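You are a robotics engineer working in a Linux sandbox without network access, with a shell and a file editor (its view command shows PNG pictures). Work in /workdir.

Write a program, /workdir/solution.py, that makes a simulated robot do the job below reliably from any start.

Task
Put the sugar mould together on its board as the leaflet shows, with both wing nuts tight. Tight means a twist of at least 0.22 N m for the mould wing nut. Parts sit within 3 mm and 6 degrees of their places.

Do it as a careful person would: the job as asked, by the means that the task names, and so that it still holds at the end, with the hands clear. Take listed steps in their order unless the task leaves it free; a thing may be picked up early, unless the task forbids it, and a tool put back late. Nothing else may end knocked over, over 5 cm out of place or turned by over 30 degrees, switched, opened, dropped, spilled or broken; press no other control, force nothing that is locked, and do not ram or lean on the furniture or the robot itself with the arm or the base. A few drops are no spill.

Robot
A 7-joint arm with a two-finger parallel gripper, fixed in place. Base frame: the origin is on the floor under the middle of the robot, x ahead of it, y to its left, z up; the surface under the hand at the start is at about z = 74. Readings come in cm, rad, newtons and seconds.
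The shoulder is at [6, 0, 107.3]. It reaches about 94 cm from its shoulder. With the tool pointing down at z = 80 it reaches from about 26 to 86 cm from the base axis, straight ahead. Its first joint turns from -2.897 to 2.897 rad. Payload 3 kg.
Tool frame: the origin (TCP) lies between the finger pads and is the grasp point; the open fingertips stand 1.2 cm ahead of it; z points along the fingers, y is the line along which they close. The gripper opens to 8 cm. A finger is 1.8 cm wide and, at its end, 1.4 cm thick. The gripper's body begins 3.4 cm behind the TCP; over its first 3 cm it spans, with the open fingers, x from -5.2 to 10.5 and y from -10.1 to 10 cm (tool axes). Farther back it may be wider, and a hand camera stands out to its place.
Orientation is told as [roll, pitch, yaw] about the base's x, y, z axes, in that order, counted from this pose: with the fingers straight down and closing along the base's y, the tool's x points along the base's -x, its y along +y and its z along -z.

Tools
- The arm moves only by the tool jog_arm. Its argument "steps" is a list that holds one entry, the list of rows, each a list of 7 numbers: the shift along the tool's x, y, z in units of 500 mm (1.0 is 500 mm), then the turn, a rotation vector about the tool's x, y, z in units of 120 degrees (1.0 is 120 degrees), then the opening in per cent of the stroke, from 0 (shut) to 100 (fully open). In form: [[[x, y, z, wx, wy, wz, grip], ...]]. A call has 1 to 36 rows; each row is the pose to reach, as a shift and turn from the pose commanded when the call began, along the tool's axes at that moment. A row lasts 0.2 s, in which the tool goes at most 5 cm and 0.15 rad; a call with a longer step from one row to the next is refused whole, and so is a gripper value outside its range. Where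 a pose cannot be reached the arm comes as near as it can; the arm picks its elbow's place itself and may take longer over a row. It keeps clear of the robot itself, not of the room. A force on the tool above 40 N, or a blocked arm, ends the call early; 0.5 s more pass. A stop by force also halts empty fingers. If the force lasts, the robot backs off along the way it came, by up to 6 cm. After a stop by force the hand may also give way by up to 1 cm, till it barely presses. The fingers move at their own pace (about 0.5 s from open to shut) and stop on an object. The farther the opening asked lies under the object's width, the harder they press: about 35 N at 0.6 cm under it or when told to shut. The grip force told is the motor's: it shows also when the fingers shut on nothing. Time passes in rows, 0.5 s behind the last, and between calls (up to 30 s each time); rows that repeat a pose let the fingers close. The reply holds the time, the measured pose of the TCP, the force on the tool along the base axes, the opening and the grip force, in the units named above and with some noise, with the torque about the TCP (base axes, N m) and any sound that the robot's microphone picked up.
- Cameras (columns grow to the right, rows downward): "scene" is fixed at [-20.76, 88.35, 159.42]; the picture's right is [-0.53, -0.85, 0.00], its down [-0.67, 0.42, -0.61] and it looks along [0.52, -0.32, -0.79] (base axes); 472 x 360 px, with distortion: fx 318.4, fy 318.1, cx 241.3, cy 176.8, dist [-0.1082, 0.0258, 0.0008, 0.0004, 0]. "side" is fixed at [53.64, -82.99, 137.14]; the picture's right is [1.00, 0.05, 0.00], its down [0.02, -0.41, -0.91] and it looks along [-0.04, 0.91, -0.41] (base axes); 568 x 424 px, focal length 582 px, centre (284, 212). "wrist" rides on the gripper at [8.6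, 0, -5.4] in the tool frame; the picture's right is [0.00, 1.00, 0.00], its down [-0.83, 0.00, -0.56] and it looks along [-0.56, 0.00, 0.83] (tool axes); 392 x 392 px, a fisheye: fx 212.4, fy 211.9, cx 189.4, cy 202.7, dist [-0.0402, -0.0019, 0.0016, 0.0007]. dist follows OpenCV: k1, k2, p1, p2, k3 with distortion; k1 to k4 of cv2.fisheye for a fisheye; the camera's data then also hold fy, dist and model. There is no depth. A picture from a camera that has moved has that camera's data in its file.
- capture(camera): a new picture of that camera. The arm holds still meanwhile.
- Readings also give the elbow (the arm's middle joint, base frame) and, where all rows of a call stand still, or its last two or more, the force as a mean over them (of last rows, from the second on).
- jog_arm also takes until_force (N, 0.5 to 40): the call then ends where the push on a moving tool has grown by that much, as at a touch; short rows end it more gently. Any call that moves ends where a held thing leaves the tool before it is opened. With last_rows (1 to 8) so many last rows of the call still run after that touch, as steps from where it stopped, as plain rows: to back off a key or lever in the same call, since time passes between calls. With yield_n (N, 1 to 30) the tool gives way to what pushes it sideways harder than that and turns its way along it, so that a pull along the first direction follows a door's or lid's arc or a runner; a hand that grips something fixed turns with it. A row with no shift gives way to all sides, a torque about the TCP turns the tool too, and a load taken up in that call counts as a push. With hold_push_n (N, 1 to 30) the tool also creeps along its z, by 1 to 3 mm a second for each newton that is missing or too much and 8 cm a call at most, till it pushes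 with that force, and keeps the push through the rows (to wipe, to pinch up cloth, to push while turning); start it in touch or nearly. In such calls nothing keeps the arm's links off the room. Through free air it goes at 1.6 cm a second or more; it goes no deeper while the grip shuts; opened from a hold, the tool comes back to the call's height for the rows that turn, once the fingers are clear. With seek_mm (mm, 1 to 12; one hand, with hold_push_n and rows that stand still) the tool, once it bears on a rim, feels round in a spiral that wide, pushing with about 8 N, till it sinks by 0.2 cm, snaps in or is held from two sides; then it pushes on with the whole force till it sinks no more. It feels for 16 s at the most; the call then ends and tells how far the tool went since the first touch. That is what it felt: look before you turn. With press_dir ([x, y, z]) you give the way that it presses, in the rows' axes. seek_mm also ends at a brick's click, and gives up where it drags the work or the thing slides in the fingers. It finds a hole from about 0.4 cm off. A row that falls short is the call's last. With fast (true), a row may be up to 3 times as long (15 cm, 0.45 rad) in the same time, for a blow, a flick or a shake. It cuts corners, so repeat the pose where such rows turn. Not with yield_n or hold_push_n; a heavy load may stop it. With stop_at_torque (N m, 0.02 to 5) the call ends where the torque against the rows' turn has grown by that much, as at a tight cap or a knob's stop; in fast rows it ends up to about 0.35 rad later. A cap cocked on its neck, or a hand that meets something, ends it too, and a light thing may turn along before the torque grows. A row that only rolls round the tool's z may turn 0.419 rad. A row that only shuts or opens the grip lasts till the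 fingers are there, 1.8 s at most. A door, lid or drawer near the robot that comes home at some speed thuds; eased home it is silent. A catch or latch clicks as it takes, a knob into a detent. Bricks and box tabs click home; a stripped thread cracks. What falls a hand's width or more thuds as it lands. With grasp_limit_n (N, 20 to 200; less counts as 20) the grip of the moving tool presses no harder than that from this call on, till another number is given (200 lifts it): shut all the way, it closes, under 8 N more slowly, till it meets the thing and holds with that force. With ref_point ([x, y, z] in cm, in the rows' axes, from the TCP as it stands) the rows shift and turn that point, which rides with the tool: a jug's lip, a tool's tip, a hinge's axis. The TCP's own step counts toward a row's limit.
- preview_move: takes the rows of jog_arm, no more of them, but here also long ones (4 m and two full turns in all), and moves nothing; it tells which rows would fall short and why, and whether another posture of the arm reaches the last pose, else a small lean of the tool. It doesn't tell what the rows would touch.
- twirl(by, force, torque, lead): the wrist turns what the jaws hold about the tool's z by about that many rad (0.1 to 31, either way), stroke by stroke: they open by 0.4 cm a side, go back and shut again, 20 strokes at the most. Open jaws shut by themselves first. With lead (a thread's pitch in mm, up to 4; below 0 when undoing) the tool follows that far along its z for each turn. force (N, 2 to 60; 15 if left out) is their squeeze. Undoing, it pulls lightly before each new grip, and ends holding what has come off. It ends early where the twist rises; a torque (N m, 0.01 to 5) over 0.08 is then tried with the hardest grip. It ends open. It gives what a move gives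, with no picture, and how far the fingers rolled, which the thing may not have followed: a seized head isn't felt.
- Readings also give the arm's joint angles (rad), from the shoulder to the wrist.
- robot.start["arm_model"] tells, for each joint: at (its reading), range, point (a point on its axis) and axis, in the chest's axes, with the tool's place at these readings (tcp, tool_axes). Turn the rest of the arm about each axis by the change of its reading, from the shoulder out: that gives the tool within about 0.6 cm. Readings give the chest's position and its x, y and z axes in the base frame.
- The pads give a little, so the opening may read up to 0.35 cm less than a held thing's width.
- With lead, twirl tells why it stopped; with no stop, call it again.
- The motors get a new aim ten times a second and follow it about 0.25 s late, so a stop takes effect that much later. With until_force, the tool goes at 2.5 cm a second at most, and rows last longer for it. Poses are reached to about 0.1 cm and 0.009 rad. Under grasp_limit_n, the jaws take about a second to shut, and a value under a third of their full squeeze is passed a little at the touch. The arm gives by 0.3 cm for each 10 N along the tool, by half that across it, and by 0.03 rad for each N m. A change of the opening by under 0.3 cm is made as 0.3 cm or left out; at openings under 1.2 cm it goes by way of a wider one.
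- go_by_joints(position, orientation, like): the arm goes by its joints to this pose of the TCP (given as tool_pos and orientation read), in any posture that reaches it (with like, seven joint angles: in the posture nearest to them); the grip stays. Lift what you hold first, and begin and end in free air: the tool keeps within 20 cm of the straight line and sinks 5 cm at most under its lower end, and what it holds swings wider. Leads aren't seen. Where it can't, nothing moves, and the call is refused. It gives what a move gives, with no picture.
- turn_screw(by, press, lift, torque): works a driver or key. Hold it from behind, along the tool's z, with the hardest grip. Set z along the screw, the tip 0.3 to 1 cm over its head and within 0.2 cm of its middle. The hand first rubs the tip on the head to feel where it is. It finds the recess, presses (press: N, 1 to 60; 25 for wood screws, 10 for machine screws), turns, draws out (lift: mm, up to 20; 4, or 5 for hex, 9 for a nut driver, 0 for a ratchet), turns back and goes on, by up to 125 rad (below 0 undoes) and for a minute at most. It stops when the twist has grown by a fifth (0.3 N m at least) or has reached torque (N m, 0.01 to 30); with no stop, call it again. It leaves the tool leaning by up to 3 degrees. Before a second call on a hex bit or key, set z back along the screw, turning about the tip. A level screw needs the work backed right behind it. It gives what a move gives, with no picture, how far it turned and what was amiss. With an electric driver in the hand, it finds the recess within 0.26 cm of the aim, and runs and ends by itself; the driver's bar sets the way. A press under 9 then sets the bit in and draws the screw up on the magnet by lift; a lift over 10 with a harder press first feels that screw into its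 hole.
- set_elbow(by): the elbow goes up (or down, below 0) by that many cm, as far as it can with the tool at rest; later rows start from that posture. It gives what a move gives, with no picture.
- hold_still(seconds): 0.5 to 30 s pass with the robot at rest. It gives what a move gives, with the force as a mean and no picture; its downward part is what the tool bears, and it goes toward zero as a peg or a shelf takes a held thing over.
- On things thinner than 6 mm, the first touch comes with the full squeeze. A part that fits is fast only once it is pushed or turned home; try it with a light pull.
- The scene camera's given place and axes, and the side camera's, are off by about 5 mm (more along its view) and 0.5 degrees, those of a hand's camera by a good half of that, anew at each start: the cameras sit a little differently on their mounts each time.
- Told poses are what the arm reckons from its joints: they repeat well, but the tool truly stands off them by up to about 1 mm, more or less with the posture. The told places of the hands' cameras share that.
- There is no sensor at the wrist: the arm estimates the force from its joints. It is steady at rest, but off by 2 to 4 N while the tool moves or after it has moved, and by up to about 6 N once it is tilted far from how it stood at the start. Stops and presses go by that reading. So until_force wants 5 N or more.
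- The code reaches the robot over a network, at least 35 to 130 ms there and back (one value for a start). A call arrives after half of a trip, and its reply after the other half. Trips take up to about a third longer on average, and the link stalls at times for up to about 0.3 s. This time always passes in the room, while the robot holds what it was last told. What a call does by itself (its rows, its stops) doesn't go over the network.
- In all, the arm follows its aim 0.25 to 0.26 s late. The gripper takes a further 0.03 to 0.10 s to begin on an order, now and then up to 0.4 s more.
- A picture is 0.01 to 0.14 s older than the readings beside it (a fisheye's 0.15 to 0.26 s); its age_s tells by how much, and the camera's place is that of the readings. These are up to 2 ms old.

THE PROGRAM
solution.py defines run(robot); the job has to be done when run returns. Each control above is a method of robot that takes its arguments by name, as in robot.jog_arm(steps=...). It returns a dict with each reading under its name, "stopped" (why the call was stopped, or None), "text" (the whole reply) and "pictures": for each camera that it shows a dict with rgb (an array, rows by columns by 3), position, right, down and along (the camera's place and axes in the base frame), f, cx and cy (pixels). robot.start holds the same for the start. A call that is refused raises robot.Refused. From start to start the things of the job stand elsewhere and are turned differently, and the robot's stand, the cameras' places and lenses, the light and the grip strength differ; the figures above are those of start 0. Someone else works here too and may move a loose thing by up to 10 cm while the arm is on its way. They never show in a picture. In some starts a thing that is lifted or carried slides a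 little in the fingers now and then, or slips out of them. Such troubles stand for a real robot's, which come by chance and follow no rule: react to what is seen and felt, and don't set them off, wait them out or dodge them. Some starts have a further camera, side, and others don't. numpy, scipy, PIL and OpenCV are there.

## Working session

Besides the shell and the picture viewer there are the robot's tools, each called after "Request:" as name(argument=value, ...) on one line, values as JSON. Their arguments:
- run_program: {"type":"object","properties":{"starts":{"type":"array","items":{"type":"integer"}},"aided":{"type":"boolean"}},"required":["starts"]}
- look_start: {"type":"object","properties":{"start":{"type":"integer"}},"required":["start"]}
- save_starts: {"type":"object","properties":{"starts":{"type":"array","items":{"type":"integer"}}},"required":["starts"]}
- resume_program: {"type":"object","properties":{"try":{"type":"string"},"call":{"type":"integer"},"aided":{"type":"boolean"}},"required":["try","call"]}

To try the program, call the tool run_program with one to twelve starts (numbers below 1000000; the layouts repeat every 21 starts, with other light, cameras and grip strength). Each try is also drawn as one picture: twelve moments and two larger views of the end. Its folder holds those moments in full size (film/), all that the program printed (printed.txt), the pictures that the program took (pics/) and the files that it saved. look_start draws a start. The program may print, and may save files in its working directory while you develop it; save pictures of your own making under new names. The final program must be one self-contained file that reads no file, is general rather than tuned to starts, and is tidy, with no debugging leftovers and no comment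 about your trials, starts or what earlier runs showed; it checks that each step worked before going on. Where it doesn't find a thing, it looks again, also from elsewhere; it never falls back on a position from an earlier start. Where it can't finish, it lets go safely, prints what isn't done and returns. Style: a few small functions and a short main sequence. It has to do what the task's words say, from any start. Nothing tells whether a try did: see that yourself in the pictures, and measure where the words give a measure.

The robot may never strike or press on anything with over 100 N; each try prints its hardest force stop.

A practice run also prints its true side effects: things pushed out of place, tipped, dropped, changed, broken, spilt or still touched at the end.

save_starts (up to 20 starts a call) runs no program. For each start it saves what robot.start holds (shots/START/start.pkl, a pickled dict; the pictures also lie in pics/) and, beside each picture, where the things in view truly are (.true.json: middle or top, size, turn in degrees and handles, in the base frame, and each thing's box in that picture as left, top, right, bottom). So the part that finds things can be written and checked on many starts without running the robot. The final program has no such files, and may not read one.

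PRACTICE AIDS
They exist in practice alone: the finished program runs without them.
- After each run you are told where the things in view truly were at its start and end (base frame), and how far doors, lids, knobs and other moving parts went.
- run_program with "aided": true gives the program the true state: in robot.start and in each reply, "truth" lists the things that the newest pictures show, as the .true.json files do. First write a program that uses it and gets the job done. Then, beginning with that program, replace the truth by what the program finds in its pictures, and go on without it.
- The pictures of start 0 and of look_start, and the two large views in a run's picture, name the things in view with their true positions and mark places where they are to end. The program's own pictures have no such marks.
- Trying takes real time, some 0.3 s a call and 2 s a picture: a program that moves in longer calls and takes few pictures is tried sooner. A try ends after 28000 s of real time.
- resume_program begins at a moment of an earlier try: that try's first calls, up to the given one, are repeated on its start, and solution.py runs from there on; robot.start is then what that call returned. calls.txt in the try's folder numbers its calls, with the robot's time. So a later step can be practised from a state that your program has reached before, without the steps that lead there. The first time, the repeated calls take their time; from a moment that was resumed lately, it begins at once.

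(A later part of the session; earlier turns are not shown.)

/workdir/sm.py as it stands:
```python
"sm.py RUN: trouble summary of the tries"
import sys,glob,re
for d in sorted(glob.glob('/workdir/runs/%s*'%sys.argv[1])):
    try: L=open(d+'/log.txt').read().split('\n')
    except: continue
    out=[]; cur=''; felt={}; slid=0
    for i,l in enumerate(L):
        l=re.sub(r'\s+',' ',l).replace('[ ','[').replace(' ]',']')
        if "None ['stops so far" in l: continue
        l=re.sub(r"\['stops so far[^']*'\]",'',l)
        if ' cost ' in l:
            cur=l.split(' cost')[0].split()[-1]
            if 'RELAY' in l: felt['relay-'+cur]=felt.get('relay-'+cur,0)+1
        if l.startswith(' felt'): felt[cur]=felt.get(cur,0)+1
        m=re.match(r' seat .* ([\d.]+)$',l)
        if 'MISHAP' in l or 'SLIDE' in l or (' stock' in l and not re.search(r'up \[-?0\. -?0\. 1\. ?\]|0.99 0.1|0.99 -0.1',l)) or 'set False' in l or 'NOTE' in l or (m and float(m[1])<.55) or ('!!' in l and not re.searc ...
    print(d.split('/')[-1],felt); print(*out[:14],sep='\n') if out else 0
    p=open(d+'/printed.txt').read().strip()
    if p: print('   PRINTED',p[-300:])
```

Request:
run_program(starts=[94,95,96,97,98,99,100,101,102,103])

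```text
start 94: the program ran to its end; ended at 1755 s after 1059 calls; force stops 0; side effects: none; picture: runs/049_start94/film.png
truly, at the start (base frame, cm): side rail middle [65.2, 31.7, 75.6], turned -1.0 degrees; end block middle [81.9, -14.4, 75.4], turned -100.0 degrees; long comb middle [64.0, 47.2, 75.8], turned -1.0 degrees; red clamp bar middle [50.9, 17.9, 75.0], turned 1.0 degrees; side rail middle [61.6, 36.1, 75.6], turned 1.0 degrees; end block middle [82.4, -41.9, 75.4], turned -142.0 degrees; long comb middle [61.5, 54.7, 75.4], turned 175.0 degrees; red clamp bar middle [50.0, -4.5, 75.0], turned 0.0 degrees; cross slat middle [56.2, -19.5, 75.8], turned -90.0 degrees; cross slat middle [56.2, -23.5, 75.8], turned -90.0 degrees; cross slat middle [63.2, -46.0, 75.4], turned 63.0 degrees; cross slat middle [56.2, -31.5, 75.8], turned -90.0 degrees; cross slat middle [91.6, -22.8, 75.4], turned -96.0 degrees; yellow locking peg middle [45.6, -17.7, 74.7], turned -133.0 degrees; yellow locking peg middle [54.5, -12.5, 74.7], turned 27.0 degrees; yellow locking peg middle [45.7, -32.9, 74.7], turned 175.0 degrees
truly, at the end (base frame, cm): side rail middle [58.5, 7.0, 77.6], turned -90.0 degrees; end block middle [66.5, 20.3, 77.8], turned -90.0 degrees; long comb middle [68.9, 7.0, 77.8], turned -90.0 degrees; red clamp bar middle [66.5, 20.4, 79.4], turned -90.0 degrees; side rail middle [74.4, 6.9, 77.6], turned 90.0 degrees; end block middle [66.4, -6.4, 77.8], turned 90.0 degrees; long comb middle [64.0, 7.0, 77.8], turned 90.0 degrees; red clamp bar middle [66.4, -6.5, 79.4], turned 90.0 degrees; cross slat middle [66.4, 2.8, 77.8], turned -90.0 degrees; cross slat middle [66.4, 11.1, 77.8], turned -90.0 degrees;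 cross slat middle [66.4, 15.3, 77.8], turned 90.0 degrees; cross slat middle [66.4, 7.0, 77.8], turned -90.0 degrees; cross slat middle [66.4, -1.4, 77.8], turned -90.0 degrees; yellow locking peg middle [58.5, 13.2, 77.9], turned -121.0 degrees; yellow locking peg middle [74.4, 0.7, 77.9], turned 60.0 degrees; yellow locking peg middle [58.5, 0.7, 77.9], turned 135.0 degrees

start 95: the program ran to its end; ended at 1772 s after 1042 calls; force stops 0; side effects: none; picture: runs/049_start95/film.png
truly, at the start (base frame, cm): side rail middle [10.3, 56.3, 75.6], turned -132.0 degrees; end block middle [53.8, 46.8, 75.4], turned -53.0 degrees; long comb middle [-3.9, 67.4, 75.8], turned 63.0 degrees; red clamp bar middle [11.3, 35.6, 75.0], turned 49.0 degrees; side rail middle [6.9, 60.8, 75.6], turned 42.0 degrees; end block middle [55.0, 28.4, 75.4], turned -26.0 degrees; long comb middle [-0.3, 65.5, 75.8], turned 63.0 degrees; red clamp bar middle [29.5, 21.5, 75.0], turned 49.0 degrees; cross slat middle [33.5, 9.1, 75.4], turned 48.0 degrees; cross slat middle [58.0, 3.2, 75.4], turned 137.0 degrees; cross slat middle [48.6, 9.7, 75.8], turned -45.0 degrees; cross slat middle [64.5, 38.6, 75.4], turned 85.0 degrees; cross slat middle [61.2, -5.0, 75.4], turned 116.0 degrees; yellow locking peg middle [79.5, 30.2, 74.7], turned -88.0 degrees; yellow locking peg middle [74.7, 7.7, 74.7], turned -48.0 degrees; yellow locking peg middle [80.4, 14.4, 74.7], turned 86.0 degrees
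truly, at the end (base frame, cm): side rail middle [25.9, 35.8, 77.6], turned -45.0 degrees; end block middle [41.0, 31.9, 77.8], turned 135.0 degrees; long comb middle [33.2, 43.1, 77.8], turned 135.0 degrees; red clamp bar middle [22.0, 50.9, 79.4], turned 135.0 degrees; side rail middle [37.1, 47.0, 77.6], turned 135.0 degrees; end block middle [22.0, 50.9, 77.8], turned -45.0 degrees; long comb middle [29.8, 39.6, 77.8], turned 135.0 degrees; red clamp bar middle [41.0, 31.9, 79.4], turned 135.0 degrees; cross slat middle [34.5, 38.4, 77.8], turned 135.0 degrees; cross slat middle [37.4, 35.4, 77.8], turned 135.0 degrees; cross slat middle [25.6, 47.4, 77.8], turned 135.0 degrees; cross slat middle [28.6, 44.4, 77.8], turned -45.0 degrees; cross slat middle [31.5, 41.4, 77.8], turned 135.0 degrees; yellow locking peg middle [32.7, 51.5, 77.9], turned -120.0 degrees; yellow locking peg middle [41.5, 42.6, 77.9], turned 74.0 degrees; yellow locking peg middle [21.4, 40.3, 77.9], turned 120.0 degrees

start 96: the program ran to its end; ended at 1909 s after 1078 calls; force stops 0; side effects: none; picture: runs/049_start96/film.png
truly, at the start (base frame, cm): side rail middle [22.1, 63.6, 75.6], turned 43.0 degrees; end block middle [42.7, 61.4, 75.4], turned 63.0 degrees; long comb middle [-3.7, 73.7, 75.4], turned -136.0 degrees; red clamp bar middle [17.2, 42.4, 75.0], turned 45.0 degrees; side rail middle [13.7, 63.3, 75.6], turned 43.0 degrees; end block middle [75.8, 11.5, 75.4], turned -64.0 degrees; long comb middle [13.3, 74.5, 75.8], turned 35.0 degrees; red clamp bar middle [31.3, 26.0, 75.0], turned 49.0 degrees; cross slat middle [46.5, 18.9, 75.8], turned -45.0 degrees; cross slat middle [57.0, 34.1, 75.4], turned -57.0 degrees; cross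 slat middle [52.1, 13.2, 75.8], turned -45.0 degrees; cross slat middle [54.9, 10.4, 75.8], turned -45.0 degrees; cross slat middle [64.2, -3.6, 75.4], turned -70.0 degrees; yellow locking peg middle [44.2, 10.1, 74.7], turned -35.0 degrees; yellow locking peg middle [46.0, 25.9, 74.7], turned 62.0 degrees; yellow locking peg middle [79.8, 42.6, 74.7], turned 81.0 degrees
truly, at the end (base frame, cm): side rail middle [29.2, 39.2, 77.6], turned -46.0 degrees; end block middle [44.3, 35.1, 77.8], turned 134.0 degrees; long comb middle [33.2, 43.0, 77.8], turned 134.0 degrees; red clamp bar middle [25.6, 54.4, 79.4], turned 134.0 degrees; side rail middle [40.6, 50.3, 77.6], turned 134.0 degrees; end block middle [25.5, 54.3, 77.8], turned -46.0 degrees; long comb middle [36.6, 46.4, 77.8], turned -45.0 degrees; red clamp bar middle [44.3, 35.1, 79.4], turned 134.0 degrees; cross slat middle [37.8, 41.7, 77.8], turned -46.0 degrees; cross slat middle [40.8, 38.7, 77.8], turned -46.0 degrees; cross slat middle [34.9, 44.7, 77.8], turned -46.0 degrees; cross slat middle [29.1, 50.7, 77.8], turned 135.0 degrees; cross slat middle [32.0, 47.7, 77.8], turned 135.0 degrees; yellow locking peg middle [36.1, 54.8, 77.9], turned -121.0 degrees; yellow locking peg middle [33.6, 34.7, 77.9], turned -95.0 degrees; yellow locking peg middle [44.9, 45.7, 77.9], turned -121.0 degrees

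start 97: the program ran to its end; ended at 1455 s after 862 calls; force stops 0; side effects: none; picture: runs/049_start97/film.png
truly, at the start (base frame, cm): side rail middle [23.7, 64.6, 75.6], turned -142.0 degrees; end block middle [78.3, 33.8, 75.4], turned 125.0 degrees; long comb middle [4.0, 70.4, 75.8], turned 45.0 degrees; red clamp bar middle [24.2, 32.9, 75.0], turned 59.0 degrees; side rail middle [13.9, 64.8, 75.6], turned 42.0 degrees; end block middle [77.8, 15.2, 75.4], turned 0.0 degrees; long comb middle [-4.8, 74.2, 75.4], turned 24.0 degrees; red clamp bar middle [42.8, 22.4, 75.0], turned -45.0 degrees; cross slat middle [46.5, 18.9, 75.8], turned -45.0 degrees; cross slat middle [49.3, 16.1, 75.8], turned -45.0 degrees; cross slat middle [52.1, 13.2, 75.8], turned -45.0 degrees; cross slat middle [54.9, 10.4, 75.8], turned -45.0 degrees; cross slat middle [67.4, -1.4, 75.4], turned 55.0 degrees; yellow locking peg middle [43.7, 7.0, 74.7], turned 47.0 degrees; yellow locking peg middle [49.2, 57.5, 74.7], turned 176.0 degrees; yellow locking peg middle [60.7, 35.6, 74.7], turned 13.0 degrees
truly, at the end (base frame, cm): side rail middle [29.4, 39.2, 77.6], turned -45.0 degrees; end block middle [44.5, 35.5, 77.8], turned 135.0 degrees; long comb middle [33.4, 43.3, 77.8], turned -45.0 degrees; red clamp bar middle [44.5, 35.4, 79.4], turned -45.0 degrees; side rail middle [40.6, 50.4, 77.6], turned 135.0 degrees; end block middle [25.5, 54.4, 77.8], turned -45.0 degrees; long comb middle [36.7, 46.6, 77.8], turned -45.0 degrees; red clamp bar middle [25.5, 54.4, 79.4], turned 135.0 degrees; cross slat middle [41.0, 39.0, 77.8], turned -45.0 degrees; cross slat middle [32.0, 47.9, 77.8], turned -45.0 degrees; cross slat middle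 [38.0, 42.0, 77.8], turned -45.0 degrees; cross slat middle [35.0, 44.9, 77.8], turned -45.0 degrees; cross slat middle [29.1, 50.9, 77.8], turned -45.0 degrees; yellow locking peg middle [33.9, 34.8, 77.9], turned 180.0 degrees; yellow locking peg middle [25.0, 43.7, 77.9], turned -74.0 degrees; yellow locking peg middle [36.1, 54.9, 77.9], turned -120.0 degrees

start 98: the program ran to its end; ended at 1473 s after 869 calls; force stops 0; side effects: none; picture: runs/049_start98/film.png
truly, at the start (base frame, cm): side rail middle [10.3, 63.7, 75.6], turned 42.0 degrees; end block middle [55.3, 42.1, 75.4], turned -41.0 degrees; long comb middle [2.4, 79.9, 75.8], turned 38.0 degrees; red clamp bar middle [12.3, 44.0, 75.0], turned 32.0 degrees; side rail middle [7.0, 68.7, 75.6], turned 46.0 degrees; end block middle [64.8, 3.5, 75.4], turned -75.0 degrees; long comb middle [4.9, 76.7, 75.8], turned 38.0 degrees; red clamp bar middle [29.3, 29.3, 75.0], turned 38.0 degrees; cross slat middle [43.2, 23.9, 75.8], turned -42.0 degrees; cross slat middle [46.1, 21.3, 75.8], turned -42.0 degrees; cross slat middle [32.0, 18.7, 75.4], turned -131.0 degrees; cross slat middle [52.1, 15.9, 75.8], turned -42.0 degrees; cross slat middle [59.5, 10.2, 75.4], turned -44.0 degrees; yellow locking peg middle [69.3, 38.4, 74.7], turned 166.0 degrees; yellow locking peg middle [74.1, 24.6, 74.7], turned 53.0 degrees; yellow locking peg middle [79.5, 25.9, 74.7], turned -137.0 degrees
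truly, at the end (base frame, cm): side rail middle [36.8, 53.8, 77.6], turned 136.0 degrees; end block middle [40.9, 38.8, 77.8], turned 135.0 degrees; long comb middle [32.9, 49.8, 77.8], turned -44.0 degrees; red clamp bar middle [21.7, 57.6, 79.4], turned -45.0 degrees; side rail middle [25.7, 42.6, 77.6], turned -44.0 degrees; end block middle [21.7, 57.5, 77.8], turned -45.0 degrees; long comb middle [29.6, 46.5, 77.8], turned -44.0 degrees; red clamp bar middle [40.9, 38.9, 79.4], turned 135.0 degrees; cross slat middle [34.3, 45.2, 77.8], turned -45.0 degrees; cross slat middle [31.3, 48.1, 77.8], turned -45.0 degrees; cross slat middle [37.3, 42.3, 77.8], turned -45.0 degrees; cross slat middle [28.3, 51.1, 77.8], turned -45.0 degrees; cross slat middle [25.3, 54.0, 77.8], turned -45.0 degrees; yellow locking peg middle [30.3, 38.1, 77.9], turned -92.0 degrees; yellow locking peg middle [41.3, 49.4, 77.9], turned 99.0 degrees; yellow locking peg middle [32.3, 58.2, 77.9], turned -93.0 degrees

start 99: the program ran to its end; ended at 1327 s after 820 calls; force stops 0; side effects: none; picture: runs/049_start99/film.png
truly, at the start (base frame, cm): side rail middle [14.9, 60.3, 75.6], turned 46.0 degrees; end block middle [57.4, 37.7, 75.4], turned -47.0 degrees; long comb middle [4.6, 71.8, 75.8], turned 45.0 degrees; red clamp bar middle [15.6, 40.7, 75.0], turned 39.0 degrees; side rail middle [12.9, 66.2, 75.6], turned 49.0 degrees; end block middle [60.2, 29.5, 75.4], turned -55.0 degrees; long comb middle [0.1, 79.2, 75.4], turned -151.0 degrees; red clamp bar middle [33.7, 25.1, 75.0], turned 50.0 degrees; cross slat middle [46.5, 18.9, 75.8], turned -45.0 degrees; cross slat middle [49.3, 16.1, 75.8], turned -45.0 degrees; cross slat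 middle [42.6, 8.9, 75.4], turned -133.0 degrees; cross slat middle [65.9, 8.7, 75.4], turned -136.0 degrees; cross slat middle [79.5, 11.1, 75.4], turned 40.0 degrees; yellow locking peg middle [70.0, 43.6, 74.7], turned -110.0 degrees; yellow locking peg middle [75.0, 24.6, 74.7], turned 31.0 degrees; yellow locking peg middle [78.9, 31.6, 74.7], turned 61.0 degrees
truly, at the end (base frame, cm): side rail middle [29.3, 39.3, 77.6], turned -45.0 degrees; end block middle [44.3, 35.4, 77.8], turned 135.0 degrees; long comb middle [33.1, 43.2, 77.8], turned 135.0 degrees; red clamp bar middle [25.3, 54.4, 79.4], turned -45.0 degrees; side rail middle [40.5, 50.5, 77.6], turned 135.0 degrees; end block middle [25.4, 54.4, 77.8], turned -45.0 degrees; long comb middle [36.6, 46.6, 77.8], turned 135.0 degrees; red clamp bar middle [44.3, 35.4, 79.4], turned -45.0 degrees; cross slat middle [37.8, 42.0, 77.8], turned -45.0 degrees; cross slat middle [34.8, 44.9, 77.8], turned -45.0 degrees; cross slat middle [40.8, 39.0, 77.8], turned 135.0 degrees; cross slat middle [28.9, 50.9, 77.8], turned 135.0 degrees; cross slat middle [31.9, 47.9, 77.8], turned 135.0 degrees; yellow locking peg middle [24.8, 43.8, 77.9], turned 120.0 degrees; yellow locking peg middle [36.0, 55.0, 77.9], turned -75.0 degrees; yellow locking peg middle [33.7, 34.9, 77.9], turned 179.0 degrees

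start 100: the program ran to its end; ended at 1429 s after 818 calls; force stops 0; side effects: none; picture: runs/049_start100/film.png
truly, at the start (base frame, cm): side rail middle [40.0, 65.1, 75.6], turned -46.0 degrees; end block middle [61.0, 46.4, 75.4], turned 55.0 degrees; long comb middle [-5.3, 77.4, 75.4], turned 11.0 degrees; red clamp bar middle [14.6, 45.6, 75.0], turned 46.0 degrees; side rail middle [12.7, 64.5, 75.6], turned 46.0 degrees; end block middle [63.4, 1.5, 75.4], turned 132.0 degrees; long comb middle [10.7, 70.6, 75.8], turned 50.0 degrees; red clamp bar middle [31.7, 25.7, 75.0], turned 58.0 degrees; cross slat middle [46.5, 18.9, 75.8], turned -45.0 degrees; cross slat middle [50.0, 28.9, 75.4], turned 121.0 degrees; cross slat middle [52.1, 13.2, 75.8], turned -45.0 degrees; cross slat middle [54.9, 10.4, 75.8], turned -45.0 degrees; cross slat middle [57.8, 7.6, 75.8], turned -45.0 degrees; yellow locking peg middle [61.3, 28.8, 74.7], turned -72.0 degrees; yellow locking peg middle [56.4, 24.3, 74.7], turned -139.0 degrees; yellow locking peg middle [75.4, 29.5, 74.7], turned 26.0 degrees
truly, at the end (base frame, cm): side rail middle [29.5, 39.3, 77.6], turned -45.0 degrees; end block middle [44.5, 35.4, 77.8], turned 135.0 degrees; long comb middle [33.4, 43.1, 77.8], turned -45.0 degrees; red clamp bar middle [25.6, 54.4, 79.4], turned -45.0 degrees; side rail middle [40.7, 50.4, 77.6], turned 135.0 degrees; end block middle [25.6, 54.4, 77.8], turned -45.0 degrees; long comb middle [36.8, 46.5, 77.8], turned -45.0 degrees; red clamp bar middle [44.7, 35.4, 79.4], turned 134.0 degrees; cross slat middle [38.0, 41.9, 77.8], turned -45.0 degrees; cross slat middle [41.1, 38.9, 77.8], turned -45.0 degrees; cross slat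 middle [35.0, 44.9, 77.8], turned -45.0 degrees; cross slat middle [32.1, 47.8, 77.8], turned -45.0 degrees; cross slat middle [29.1, 50.8, 77.8], turned -45.0 degrees; yellow locking peg middle [25.0, 43.8, 77.9], turned -105.0 degrees; yellow locking peg middle [33.9, 34.8, 77.9], turned 16.0 degrees; yellow locking peg middle [45.1, 46.0, 77.9], turned 75.0 degrees

start 101: the program ran to its end; ended at 1442 s after 854 calls; force stops 0; side effects: none; picture: runs/049_start101/film.png
truly, at the start (base frame, cm): side rail middle [54.0, 37.1, 75.6], turned 0.0 degrees; end block middle [58.1, -9.7, 75.4], turned -90.0 degrees; long comb middle [60.0, 63.9, 75.4], turned 160.0 degrees; red clamp bar middle [33.9, 19.9, 75.0], turned 0.0 degrees; side rail middle [52.3, 41.3, 75.6], turned 0.0 degrees; end block middle [69.0, 1.6, 75.4], turned -24.0 degrees; long comb middle [46.3, 47.7, 75.8], turned -6.0 degrees; red clamp bar middle [36.9, -1.6, 75.0], turned 176.0 degrees; cross slat middle [41.2, -14.5, 75.8], turned -90.0 degrees; cross slat middle [67.1, -38.2, 75.4], turned -37.0 degrees; cross slat middle [30.2, 6.1, 75.4], turned -2.0 degrees; cross slat middle [41.2, -26.5, 75.8], turned -90.0 degrees; cross slat middle [45.9, -36.8, 75.4], turned -99.0 degrees; yellow locking peg middle [70.1, -19.9, 74.7], turned 161.0 degrees; yellow locking peg middle [58.7, -35.6, 74.7], turned 126.0 degrees; yellow locking peg middle [43.3, -44.8, 74.7], turned -123.0 degrees
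truly, at the end (base frame, cm): side rail middle [43.7, 11.9, 77.6], turned -90.0 degrees; end block middle [51.8, 25.3, 77.8], turned -91.0 degrees; long comb middle [54.0, 11.8, 77.8], turned -90.0 degrees; red clamp bar middle [51.5, -1.4, 79.4], turned -90.0 degrees; side rail middle [59.6, 11.9, 77.6], turned 90.0 degrees; end block middle [51.6, -1.5, 77.8], turned 90.0 degrees; long comb middle [49.2, 12.0, 77.8], turned 90.0 degrees; red clamp bar middle [51.7, 25.3, 79.4], turned -91.0 degrees; cross slat middle [51.6, 7.7, 77.8], turned 90.0 degrees; cross slat middle [51.7, 20.3, 77.8], turned 89.0 degrees; cross slat middle [51.6, 3.5, 77.8], turned -91.0 degrees; cross slat middle [51.7, 11.9, 77.8], turned 89.0 degrees; cross slat middle [51.7, 16.1, 77.8], turned 89.0 degrees; yellow locking peg middle [59.6, 18.2, 77.9], turned -129.0 degrees; yellow locking peg middle [43.7, 5.7, 77.9], turned -134.0 degrees; yellow locking peg middle [59.5, 5.6, 77.9], turned -151.0 degrees

start 102: the program ran to its end; ended at 1495 s after 866 calls; force stops 0; side effects: none; picture: runs/049_start102/film.png
truly, at the start (base frame, cm): side rail middle [20.2, 63.0, 75.6], turned 35.0 degrees; end block middle [58.5, 36.8, 75.4], turned -45.0 degrees; long comb middle [0.5, 82.0, 75.4], turned 50.0 degrees; red clamp bar middle [14.7, 40.6, 75.0], turned 43.0 degrees; side rail middle [14.1, 68.6, 75.6], turned 46.0 degrees; end block middle [59.3, 30.9, 75.4], turned -40.0 degrees; long comb middle [7.1, 68.4, 75.8], turned 45.0 degrees; red clamp bar middle [31.5, 26.0, 75.0], turned 50.0 degrees; cross slat middle [46.5, 18.9, 75.8], turned -45.0 degrees; cross slat middle [67.9, 5.5, 75.4], turned -32.0 degrees; cross slat middle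 [52.1, 13.2, 75.8], turned -45.0 degrees; cross slat middle [81.2, 47.5, 75.4], turned -155.0 degrees; cross slat middle [60.0, -3.8, 75.4], turned 65.0 degrees; yellow locking peg middle [72.8, 40.2, 74.7], turned 101.0 degrees; yellow locking peg middle [64.6, 28.6, 74.7], turned 128.0 degrees; yellow locking peg middle [58.5, 22.7, 74.7], turned 121.0 degrees
truly, at the end (base frame, cm): side rail middle [29.4, 39.2, 77.6], turned -45.0 degrees; end block middle [44.4, 35.4, 77.8], turned 135.0 degrees; long comb middle [0.5, 82.0, 75.4], turned 50.0 degrees; red clamp bar middle [14.7, 40.6, 75.0], turned 43.0 degrees; side rail middle [40.5, 50.5, 77.6], turned 135.0 degrees; end block middle [25.4, 54.2, 77.8], turned -45.0 degrees; long comb middle [7.1, 68.4, 75.8], turned 45.0 degrees; red clamp bar middle [31.5, 26.0, 75.0], turned 50.0 degrees; cross slat middle [37.9, 41.8, 77.8], turned -45.0 degrees; cross slat middle [28.9, 50.7, 77.8], turned -45.0 degrees; cross slat middle [34.9, 44.8, 77.8], turned -45.0 degrees; cross slat middle [81.2, 47.5, 75.4], turned -155.0 degrees; cross slat middle [31.9, 47.8, 77.8], turned 135.0 degrees; yellow locking peg middle [24.9, 43.6, 77.9], turned 96.0 degrees; yellow locking peg middle [44.9, 46.0, 77.9], turned -35.0 degrees; yellow locking peg middle [33.8, 34.8, 77.9], turned 16.0 degrees
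Not done, because no way was found to take the cross slat. Still to be fitted: 1 x cross slat, 2 x long comb, 2 x clamp bar, 2 x wing nut.

start 103: the program ran to its end; ended at 1744 s after 1034 calls; force stops 0; side effects: none; picture: runs/049_start103/film.png
truly, at the start (base frame, cm): side rail middle [13.8, 52.9, 75.6], turned 40.0 degrees; end block middle [59.9, 32.7, 75.4], turned -36.0 degrees; long comb middle [10.8, 56.9, 75.4], turned -132.0 degrees; red clamp bar middle [16.5, 33.2, 75.0], turned 40.0 degrees; side rail middle [3.8, 77.7, 75.6], turned -140.0 degrees; end block middle [61.0, 23.1, 75.4], turned -45.0 degrees; long comb middle [13.5, 70.4, 75.8], turned 53.0 degrees; red clamp bar middle [29.4, 15.6, 75.0], turned 49.0 degrees; cross slat middle [45.5, 16.8, 75.4], turned 107.0 degrees; cross slat middle [47.9, 8.8, 75.8], turned -39.0 degrees; cross slat middle [69.8, -5.8, 75.4], turned 44.0 degrees; cross slat middle [54.1, 3.8, 75.8], turned -39.0 degrees; cross slat middle [57.2, 1.3, 75.8], turned -39.0 degrees; yellow locking peg middle [59.6, -9.1, 74.7], turned -144.0 degrees; yellow locking peg middle [73.4, 33.6, 74.7], turned -81.0 degrees; yellow locking peg middle [83.9, 24.2, 74.7], turned 37.0 degrees
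truly, at the end (base frame, cm): side rail middle [40.6, 43.3, 77.6], turned 135.0 degrees; end block middle [44.4, 28.1, 77.8], turned 135.0 degrees; long comb middle [36.7, 39.2, 77.8], turned -45.0 degrees; red clamp bar middle [25.5, 47.2, 79.4], turned -45.0 degrees; side rail middle [29.4, 32.2, 77.6], turned -45.0 degrees; end block middle [25.5, 47.2, 77.8], turned -45.0 degrees; long comb middle [33.2, 36.0, 77.8], turned -45.0 degrees; red clamp bar middle [44.5, 28.3, 79.4], turned 135.0 degrees; cross slat middle [37.9, 34.7, 77.8], turned -45.0 degrees; cross slat middle [35.0, 37.6, 77.8], turned -45.0 degrees; cross slat middle [29.0, 43.6, 77.8], turned -45.0 degrees; cross slat middle [40.9, 31.7, 77.8], turned 135.0 degrees; cross slat middle [32.0, 40.6, 77.8], turned 135.0 degrees; yellow locking peg middle [45.1, 38.8, 77.9], turned 92.0 degrees; yellow locking peg middle [36.2, 47.8, 77.9], turned -90.0 degrees; yellow locking peg middle [24.9, 36.6, 77.9], turned -58.0 degrees
```

```bash
cd /workdir && python sm.py 049 | cut -c1-190 | head -120
```

```text
049_start100 {'rail': 1, 'slat': 2}
   373 nut:  NOTE refused it found no way there; nothing moved [45.07 34.88 89.9] [0.38 0.59 0. 1.92 1. 1.62 0.81]
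049_start101 {'relay-peg': 1, 'nut': 2}
   57 peg:  seat [0.04 0.03 -0.01 -0.31 0.16 -0.] 0.12 1.00 0.53
049_start102 {'relay-peg': 1, 'slat': 2}
   241 slat: MISHAP no way was found to take the cross slat 745.8 [82.57 42.58 82.86] 3.24 call 463
   242 slat:  stock cross slat [30.79 34.52 1.42] up [-0. -0.01 1.]
   243 slat: MISHAP no way was found to take the cross slat 835.2 [5.26 70.39 97.53] 8.0 call 519
   244 slat:  stock cross slat [30.7 34.26 1.83] up [-0.02 0.02 1.]
   245 slat: MISHAP no way was found to take the cross slat 921.1 [-2.7 71.49 97.52] 8.0 call 574
   247 slat: cross slat cost 2.2 t 1004.1 SLIDE w 0 0 [0.03 0.11 4.22] [-0. 0.52 -0.85] call 629
   249 slat: MISHAP no way was found to take the cross slat 1040.3 [80.51 47.04 83.94] 0.0 call 633
   250 slat:  stock cross slat [30.82 34.53 1.39] up [-0. -0.01 1.]
   251 slat: MISHAP no way was found to take the cross slat 1126.2 [5.19 70.46 97.6] 8.0 call 688
   255 slat: MISHAP no way was found to take the cross slat 1249.0 [82.36 42.77 82.81] 3.15 call 748
   256 slat:  stock cross slat [30.84 34.48 1.45] up [-0. -0.01 1.]
   257 slat: MISHAP no way was found to take the cross slat 1333.9 [0.73 72.15 97.63] 7.95 call 803
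   259 slat: cross slat cost 2.2 t 1422.2 SLIDE w 0 0 [0.02 -0.14 4.22] [0. -0.52 -0.85] call 858
   261 slat: MISHAP no way was found to take the cross slat 1458.3 [80.47 47.44 84.06] 0.0 call 862
   PRINTED Not done, because no way was found to take the cross slat. Still to be fitted: 1 x cross slat, 2 x long comb, 2 x clamp bar, 2 x wing nut.
049_start103 {'relay-peg': 2, 'slat': 2, 'comb': 1, 'nut': 1}
   178 slat: MISHAP the cross slat did not come up 703.5 [57.3 1.22 82.37] 0.0 call 445
   200 slat: MISHAP the arm was stopped on its way 810.6 [57.62 0.72 89.98] 0.0 call 509
   201 slat:  stock cross slat [22.31 -7.43 1.44] up [-0. 0.01 1.]
049_start94 {'relay-peg': 1, 'block': 1, 'comb': 1, 'nut': 1, 'relay-nut': 1}
   237 slat:  seat [-0.01 0. 0. 0.01 -0.25 1.9] 0.00 0.90 0.44
   238 slat: MISHAP the cross slat does not sit in its place 717.4 [61.02 -1.38 84.37] 1.63 call 478
   239 slat:  stock cross slat [8.36 1. 5.36] up [0.2 -0.01 0.98]
   328 nut:  NOTE refused it found no way there; nothing moved [66.33 21.06 94.9] [0.67 0.81 -0.01 1.48 -1.17 1.78 -1.02]
   398 nut: wing nut cost 0.0 t 1263.3 SLIDE w 0 0 [0.03 1.89 0.7] [-0.01 -1. -0.] call 806
   407 nut:  stock wing nut [1.73 15.88 0.82] up [0.26 0.97 0.]
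   408 nut: wing nut cost 0.0 t 1360.9 SLIDE w 0 0 [0.79 1.73 0.82] [-0.26 -0.97 -0.] call 866
   412 nut:  stock wing nut [4.06 16.68 0.8] up [0.2 0.98 0.04]
049_start95 {'relay-peg': 2, 'block': 1, 'slat': 5, 'relay-nut': 1, 'nut': 1}
   255 slat: MISHAP the cross slat would not go in 851.0 [33.71 37.44 82.27] 0.72 call 521
049_start96 {'relay-peg': 4, 'nut': 2, 'relay-nut': 1}
   80 peg: MISHAP the arm was stopped on its way 387.0 [29. 50.39 86.02] 0.0 call 230
   116 peg:  seat [-0.03 -0.05 0. -0.22 0.01 0.] 0.16 1.00 0.47
   187 slat: MISHAP the arm was stopped on its way 772.3 [63.78 4.91 86.04] 0.0 call 451
   198 slat: MISHAP the arm was stopped on its way 881.2 [60.92 16.66 85.99] 0.0 call 516
   203 slat:  stock cross slat [41.82 -3.47 3.28] up [-0.12 0.05 0.99]
049_start97 {'rail': 1, 'relay-peg': 2, 'slat': 3, 'comb': 3, 'nut': 1}
049_start98 {'relay-peg': 1, 'comb': 1, 'nut': 1}
049_start99 {'nut': 1}
```

```bash
cd /workdir && sed -n 225,275p runs/049_start102/log.txt | cut -c1-200; echo ======; sed -n 228,275p runs/049_start94/log.txt | cut -c1-200
```

```text
    #93 inspect SLAT 0.96 [-0.03 -0.04 -0.01] [1 1 1]
    seat [-0.03 -0.04 -0.01  1.22  0.89  1.34] 0.00 1.00 0.96
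cross slat cost 9.5 t 716.6 direct w 0.79 3.2 [-4.9  0.   2.5] [ 0.  0. -1.] call 459
    #94 approach SLAT 0.60 [ 0.17 -0.98 -0.07] [ -3   0 -10]
    #94 approach SLAT 0.36 [ 0.17 -0.87  0.01] [ 0  0 10]
    #94 approach SLAT 0.30 [-0.09 -0.8   0.  ] [ 0  0 19]
    #94 approach SLAT 0.36 [-0.08 -0.8   0.  ] [  0   0 -33]
    #94 approach SLAT 0.28 [-0.03 -0.62  0.01] [ 0  0 15]
    #94 approach SLAT 0.44 [ 0.14 -0.88  0.  ] [ -1   0 -17]
    #94 approach SLAT 0.27 [-0.03 -0.64  0.01] [ 0  0 13]
    #94 approach SLAT 0.31 [-0.  -0.8 -0. ] [ -1   0 -25]
    #94 approach SLAT 0.29 [ 0.01 -0.54  0.01] [ 0  0 22]
    #94 approach SLAT 0.25 [ 0.01 -0.57  0.01] [  0   0 -35]
    #94 approach SLAT 0.39 [ 0.09 -0.42  0.  ] [ 0  0 -8]
    #94 approach SLAT 0.19 [ 0.14 -0.55 -0.  ] [  0   0 -20]
    #94 approach SLAT 0.22 [0.09 0.03 0.  ] [ 0  0 24]
MISHAP no way was found to take the cross slat 745.8 [82.57 42.58 82.86] 3.24 call 463
    stock cross slat [30.79 34.52  1.42] up [-0.   -0.01  1.  ]
MISHAP no way was found to take the cross slat 835.2 [ 5.26 70.39 97.53] 8.0 call 519
    stock cross slat [30.7  34.26  1.83] up [-0.02  0.02  1.  ]
MISHAP no way was found to take the cross slat 921.1 [-2.7  71.49 97.52] 8.0 call 574
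    stock cross slat [30.5  33.65  1.59] up [0. 0. 1.]
cross slat cost 2.2 t 1004.1 SLIDE w 0 0 [0.03 0.11 4.22] [-0.    0.52 -0.85] call 629
    #137 approach SLAT 0.77 [-0.08  1.03 -0.23] [ 1  0 -6]
MISHAP no way was found to take the cross slat 1040.3 [80.51 47.04 83.94] 0.0 call 633
    stock cross slat [30.82 34.53  1.39] up [-0.   -0.01  1.  ]
MISHAP no way was found to take the cross slat 1126.2 [ 5.19 70.46 97.6 ] 8.0 call 688
    stock cross slat [30.45 33.65  1.59] up [0. 0. 1.]
cross slat cost 6.5 t 1210.4 direct w 0.79 3.2 [ 4.9 -0.   2.5] [ 0.  0. -1.] call 743
    #166 approach SLAT 0.71 [-0.04  0.93 -0.09] [ 2  0 -5]
MISHAP no way was found to take the cross slat 1249.0 [82.36 42.77 82.81] 3.15 call 748
    stock cross slat [30.84 34.48  1.45] up [-0.   -0.01  1.  ]
MISHAP no way was found to take the cross slat 1333.9 [ 0.73 72.15 97.63] 7.95 call 803
    stock cross slat [30.38 33.7   1.6 ] up [-0. -0.  1.]
cross slat cost 2.2 t 1422.2 SLIDE w 0 0 [ 0.02 -0.14  4.22] [ 0.   -0.52 -0.85] call 858
    #195 approach SLAT 0.66 [-0.04 -0.94 -0.26] [-1 -2  0]
MISHAP no way was found to take the cross slat 1458.3 [80.47 47.44 84.06] 0.0 call 862
Not done, because no way was found to take the cross slat. Still to be fitted: 1 x cross slat, 2 x long comb, 2 x clamp bar, 2 x wing nut.
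======
    #96 check_hold SLAT 0.76 [ 0.29  0.01 -0.01] [  7 -17  -3]
    #96 check_hold SLAT 0.77 [ 0.   -0.01 -0.  ] [ 1  0 -3]
    #96 locate_mould MOULD 0.73 [-0.05 -0.02 -0.01] [0 0 2]
    #97 check_hold SLAT 0.59 [0.08 0.01 0.04] [ -4 -17   4]
    #97 check_hold SLAT 0.69 [ 0. -0. -0.] [0 0 1]
    #97 locate_mould MOULD 0.72 [-0.05 -0.03 -0.  ] [1 0 1]
    down 0.21 [ 0.02  0.02  0.21  0.99 -8.74  7.13]
    #98 locate_mould MOULD 0.74 [-0.08 -0.04  0.  ] [1 0 1]
    #98 inspect SLAT 0.44 [-0.01  0.    0.  ] [0 0 2]
    seat [-0.01  0.    0.    0.01 -0.25  1.9 ] 0.00 0.90 0.44
MISHAP the cross slat does not sit in its place 717.4 [61.02 -1.38 84.37] 1.63 call 478
    stock cross slat [8.36 1.   5.36] up [ 0.2  -0.01  0.98]
cross slat cost 0.3 t 773.2 direct w 0.79 2.3 [0.  0.  2.5] [ 0.  0. -1.] call 533
    #113 approach SLAT 0.80 [0.13 0.06 0.02] [1 0 2]
    reached [0.01 0.02 0.02] [0.9, 2.2, 2.3]
    #114 take SLAT 0.69 [-0.01  0.04 -0.  ] [-4  0 -2]
    #115 check_hold SLAT 0.93 [ 0.01 -0.03 -0.14] [ -6 -14   0]
    #115 check_hold SLAT 0.76 [-0.02 -0.01 -0.  ] [-3  0  0]
    #115 locate_mould MOULD 0.78 [-0.03 -0.04  0.05] [2 1 1]
    #116 check_hold SLAT 0.89 [-0.01  0.    0.01] [0 4 1]
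    #116 check_hold SLAT 0.88 [-0.  0.  0.] [0 0 1]
    #116 locate_mould MOULD 0.73 [-0.04 -0.06  0.02] [1 1 1]
    down -0.05 [ 0.11  0.07 -0.05 -1.56 -3.37 -1.29]
    #117 locate_mould MOULD 0.78 [-0.03 -0.07  0.  ] [2 1 1]
    #117 inspect SLAT 0.94 [-0.    0.07 -0.01] [-1  1  0]
    seat [-0.    0.07 -0.01 -0.99  0.94  0.39] 0.00 0.98 0.94
long comb cost 1.7 t 836.2 direct w 0.79 2.3 [-2.1  0.   2.7] [-0.39  0.   -0.92] call 557
    #118 approach COMB 0.94 [-0.06  0.02 -0.01] [-1  0 -2]
    reached [0.07 0.01 0.05] [0.4, 3.4, 2.8]
    #119 take COMB 0.96 [0.02 0.04 0.  ] [-3  0  2]
    #120 check_hold COMB 0.91 [0.08 0.   0.07] [-1  6 -1]
    #120 check_hold COMB 0.91 [0.01 0.   0.  ] [0 0 0]
    #120 locate_mould MOULD 0.63 [-0.04  0.01 -0.  ] [-1  0  1]
    #121 check_hold COMB 0.94 [-0.16  0.    0.03] [0 6 0]
    #121 check_hold COMB 0.94 [0. 0. 0.] [0 0 0]
    #121 locate_mould MOULD 0.63 [-0.03 -0.08  0.04] [1 1 4]
    #122 check_hold COMB 0.90 [-0.11 -0.    0.01] [0 8 0]
    #122 check_hold COMB 0.93 [-0.  0.  0.] [0 0 0]
    #122 locate_mould MOULD 0.65 [-0.03 -0.04  0.05] [0 0 3]
    !! t=875.3 stopped in row 9: the force on the tool changed by as much as was aske [] [1.1, 3.4, 1.9] 0.75
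    down 1.24 [ 0.05  0.01  1.24  2.81  3.65 -1.28]
    !! t=878.3 stopped in row 2: it sank and bears again, or is held from two sides;  ['the tool went since the first touch: [-0.08, 0.05, -1.24]'] [1.9, 2.2, 1.7] 0.75
    #123 check_hold COMB 0.89 [-0.22 -0.01 -0.01] [ 1  0 -1]
    #123 check_hold COMB 0.89 [ 0.01 -0.01 -0.  ] [ 0  0 -1]
    felt -0.03 [ 0.09  0.09 -0.03  0.42  3.58  0.99]
    #124 locate_mould MOULD 0.69 [-0.02 -0.02  0.01] [0 1 3]
    #124 inspect COMB 0.86 [0.05 0.09 0.  ] [-3  0  1]
    seat [ 0.05  0.09  0.   -2.65 -0.35  1.01] 0.00 1.00 0.86
```

```bash
cd /workdir && sed -n 225,275p runs/049_start95/log.txt | cut -c1-200; echo =====;  sed -n 170,215p runs/049_start103/log.txt | cut -c1-200; cat show.py | head -50
```

```text
    #94 check_hold SLAT 0.49 [-0.13 -0.   -0.12] [ 1 -8  1]
    #94 check_hold SLAT 0.56 [ 0.18 -0.18  0.24] [16 14 13]
    #94 check_hold SLAT 0.61 [0. 0. 0.] [0 0 0]
    #94 locate_mould MOULD 0.73 [0.07 0.03 0.01] [ 0  1 -1]
    !! t=805.5 stopped in row 9: the force on the tool changed by as much as was aske [] [-0.2, -0.1, 0.7] 0.72
    down 1.38 [ 0.05  0.09  1.38 -3.94  5.5  -0.33]
    !! t=822.7 None ['the tool went since the first touch: [-0.38, -0.01, 0.0]'] [5.0, -1.8, 7.0] 0.72
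    #95 check_hold SLAT 0.46 [-0.   -0.03  0.18] [ 4 58 17]
    #95 check_hold SLAT 0.55 [ 0.04  0.01 -0.1 ] [-5 -9  7]
    #95 check_hold SLAT 0.27 [ 0.21 -0.04  0.2 ] [  3 -36  -6]
    #95 check_hold SLAT 0.26 [-0.22 -0.    0.03] [-2 73  0]
    #95 check_hold SLAT 0.42 [ 0.29 -0.07  0.12] [3 8 5]
    #95 check_hold SLAT 0.34 [ 0.    0.03 -0.  ] [-2  0  5]
    felt 1.47 [ -0.05   0.31   1.47  -7.96 -74.76   3.66]
    !! t=832.1 None ['the tool went since the first touch: [-0.45, -0.69, 0.13]'] [2.6, -3.0, 4.5] 0.72
    #96 check_hold SLAT 0.49 [ 0.15 -0.01 -0.01] [-1  1  1]
    #96 check_hold SLAT 0.29 [-0.   -0.01  0.  ] [ 1 -1 -2]
    #96 check_hold SLAT 0.46 [-0.08 -0.07  0.02] [  3 -15 -12]
    #96 check_hold SLAT 0.50 [ 0.22 -0.01  0.03] [ -4 -33  -2]
    #96 check_hold SLAT 0.21 [ 0.   -0.01 -0.02] [ 0 16 -2]
    #96 check_hold SLAT 0.50 [ 0.01 -0.   -0.  ] [0 0 1]
    felt 1.62 [ -0.87   0.16   1.62  -6.13 -69.4   -2.89]
    !! t=849.0 None ['the tool went since the first touch: [0.08, -0.22, -0.05]'] [0.7, 2.7, 7.6] 0.72
    #97 check_hold SLAT 0.40 [ 0.03 -0.04  0.02] [3 7 9]
    #97 check_hold SLAT 0.39 [ 0.   -0.    0.01] [-2 -4  0]
    #97 check_hold SLAT 0.21 [-0.01 -0.07  0.  ] [  5  -2 -11]
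    #97 check_hold SLAT 0.32 [ 0.17 -0.    0.03] [ -6 -35   0]
    #97 check_hold SLAT 0.18 [-0.1  -0.03 -0.02] [ 1 16 -5]
    #97 check_hold SLAT 0.43 [-0.    0.02  0.01] [ 0  0 -3]
    felt 1.55 [ -0.95   0.01   1.55   2.74 -74.15 -70.56]
MISHAP the cross slat would not go in 851.0 [33.71 37.44 82.27] 0.72 call 521
    #99 check_hold SLAT 0.41 [-0.1  -0.05  0.26] [-3 68  8]
    #99 check_hold SLAT 0.39 [ 0.01 -0.01 -0.01] [ 0  7 -1]
    #99 check_hold SLAT 0.18 [ 0.12 -0.06 -0.01] [  4  18 -10]
    #99 check_hold SLAT 0.36 [ 0.01 -0.01  0.02] [  1 -25  -1]
    #99 check_hold SLAT 0.11 [ 0.04 -0.01  0.  ] [ 0 -7 -2]
    #99 check_hold SLAT 0.39 [ 0.   -0.03  0.  ] [1 1 4]
    !! t=866.9 stopped in row 8: the force on the tool changed by as much as was aske [] [-0.2, 1.0, 0.9] 0.73
    stock cross slat [45.81 -8.16  1.39] up [-0.  0.  1.]
    stock cross slat [ 23.33 -21.35   1.49] up [-0.  0.  1.]
cross slat cost 1.4 t 929.1 direct w 0.79 2.3 [-1.   0.   2.7] [ 0.39  0.   -0.92] call 590
    #113 approach SLAT 0.80 [ 0.06  0.06 -0.02] [0 1 2]
    reached [ 0.01  0.04 -0.01] [-0.1, 1.2, 0.1]
    #114 take SLAT 0.82 [ 0.    0.03 -0.02] [-1  0 -3]
    #115 check_hold SLAT 0.64 [ 0.13 -0.02  0.07] [  1 -19  -4]
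    #115 check_hold SLAT 0.72 [ 0.    0.01 -0.01] [1 0 2]
    #115 locate_mould MOULD 0.73 [ 0.04  0.05 -0.  ] [ 0  0 -2]
    #116 check_hold SLAT 0.69 [ 0.11 -0.03  0.  ] [ 3 -3 -6]
    #116 check_hold SLAT 0.68 [ 0.01 -0.   -0.01] [0 0 0]
    #116 locate_mould MOULD 0.70 [0.   0.03 0.02] [ 0  0 -2]
    #117 check_hold SLAT 0.65 [ 0.11 -0.05  0.07] [  2 -18  -9]
=====
    #78 locate_mould MOULD 0.76 [0.01 0.02 0.06] [ 0 -1  3]
    #78 inspect SLAT 0.93 [0.01 0.02 0.01] [-1  0  2]
    seat [ 0.01  0.02  0.01 -0.57  0.08  2.34] 0.00 0.98 0.93
cross slat cost 0.3 t 685.6 direct w 0.79 2.3 [0.  0.  2.5] [ 0.  0. -1.] call 436
    #79 approach SLAT 0.87 [ 0.18  0.06 -0.09] [0 1 0]
    reached [ 0.05 -0.01 -0.04] [-1.6, -3.4, 2.1]
    #80 take SLAT 0.85 [0.01 0.   0.  ] [ 0  0 -2]
    !! t=703.5 stopped in row 7: the held thing left the tool; the commanded pose is  [] [0.4, -3.4, 2.1] 0.0
MISHAP the cross slat did not come up 703.5 [57.3   1.22 82.37] 0.0 call 445
    stock cross slat [22.32 -7.43  1.41] up [-0.  0.  1.]
    stock cross slat [ 29.59 -11.43   1.76] up [-0. -0.  1.]
    stock cross slat [ 37.52 -10.6    1.73] up [-0. -0.  1.]
    stock cross slat [ 42.23 -10.25   1.78] up [-0.  0.  1.]
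cross slat cost 0.3 t 763.6 direct w 0.79 2.3 [0.  0.  2.5] [ 0.  0. -1.] call 500
    #95 approach SLAT 0.50 [0.08 0.03 0.  ] [ 0  0 -2]
    #95 approach SLAT 0.45 [-0.    0.03  0.  ] [0 0 0]
    #95 approach SLAT 0.50 [-0.15  0.02 -0.  ] [ 0  0 -1]
    #95 approach SLAT 0.33 [-0.14  0.02 -0.01] [0 0 1]
    #95 approach SLAT 0.35 [-0.18  0.02 -0.01] [0 0 1]
    #95 approach SLAT 0.23 [-0.03 -0.05  0.  ] [  0   0 -29]
    #95 approach SLAT 0.46 [0.14 0.02 0.  ] [  0   0 -11]
    #95 approach SLAT 0.29 [-0.06  0.03  0.  ] [0 0 4]
    #95 approach SLAT 0.31 [ 0.06  0.   -0.  ] [ 0  0 -5]
    #95 approach SLAT 0.27 [-0.2   0.01 -0.  ] [0 0 4]
    #95 approach SLAT 0.36 [ 0.01 -0.11  0.  ] [ 0  0 11]
    #95 approach SLAT 0.35 [ 0.1   0.03 -0.  ] [ 0  0 -1]
    #95 approach SLAT 0.24 [ 0.15 -0.09  0.01] [0 0 5]
    reached [0.04 0.05 0.03] [-1.5, -0.8, 1.3]
    #96 take SLAT 0.87 [ 0.03  0.01 -0.01] [-2  0 -2]
    !! t=810.6 stopped in row 4: the held thing left the tool; the commanded pose is  ['heard: thud'] [-1.5, -2.6, 2.8] 0.0
MISHAP the arm was stopped on its way 810.6 [57.62  0.72 89.98] 0.0 call 509
    stock cross slat [22.31 -7.43  1.44] up [-0.    0.01  1.  ]
    stock cross slat [ 42.32 -10.35   1.75] up [-0. -0.  1.]
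    stock cross slat [ 30.35 -11.2    1.76] up [ 0. -0.  1.]
    stock cross slat [ 38.62 -10.42   1.49] up [-0. -0.  1.]
cross slat cost 0.3 t 870.8 direct w 0.79 2.3 [0.  0.  2.5] [ 0.  0. -1.] call 564
    #111 approach SLAT 0.86 [ 0.14  0.04 -0.09] [-1  1 -2]
    reached [ 0.02  0.06 -0.02] [-1.7, -0.6, 1.0]
    #112 take SLAT 0.88 [0.02 0.   0.  ] [-3  0 -1]
    #113 check_hold SLAT 0.86 [-0.03  0.02  0.02] [ -4 -13  -1]
    #113 check_hold SLAT 0.85 [-0.01  0.02  0.  ] [-1  0 -1]
    #113 locate_mould MOULD 0.74 [0.02 0.02 0.04] [ 0 -1  3]
    #114 check_hold SLAT 0.87 [-0.02 -0.    0.02] [  1 -12  -1]
    #114 check_hold SLAT 0.87 [-0. -0.  0.] [ 0  0 -1]
    #114 locate_mould MOULD 0.76 [0.01 0.03 0.03] [ 0 -1  3]
    #115 check_hold SLAT 0.86 [ 0. -0. -0.] [ -1 -12   0]
"show.py run i j k ... [w=cm] : logged pictures with the fits drawn on"
exec(open('d2.py').read())
run=sys.argv[1]; P=load(run); L=pickle.load(open(glob.glob(f'runs/{run}/log.pkl')[0],'rb')); opt=dict(a.split('=') for a in sys.argv[2:] if '=' in a); ims=[]
S=dict(BOARD=BOARD,RAIL=RAIL,BLOCK=BLOCK,SLAT=SLAT,COMB=COMB,BAR=BAR,PEG=PEG,NUT=NUT)
I=[int(a) for a in sys.argv[2:] if '=' not in a]; z=float(opt.get('z',1.3))
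for i in I:
    v=views([P[i]],P[i]['mount'])[0]; F=[f for f in L['fits'] if f['pic']==i and f['name'] in S] if opt.get('fit','1')=='1' else []
    if 'w' in opt:
        c=F[0]['T'][:3,3] if F and 'tcp' not in opt else apply(v.tool,(0,0,float(opt.get('tcp',2))))
        ims.append(crop(v,c,float(opt['w']),int(300*z),items=[(S[f['name']],f['T']) for f in F]))
    else:
        im=cv2.resize(gam(P[i]['rgb'][:330]),None,fx=z,fy=z,interpolation=cv2.INTER_CUBIC)
        for f in F:
            sh=S[f['name']]
            for x,y in (v.project(apply(f['T'],sh.points[outline(v,sh,f['T'])]))+.5)*z-.5: cv2.circle(im,(int(x*16),int(y*16)),12,(0,255,255),-1,cv2.LINE_AA,4)
        ims.append(im)
sheet(ims,int(opt.get('c',3)),labels=I)
```

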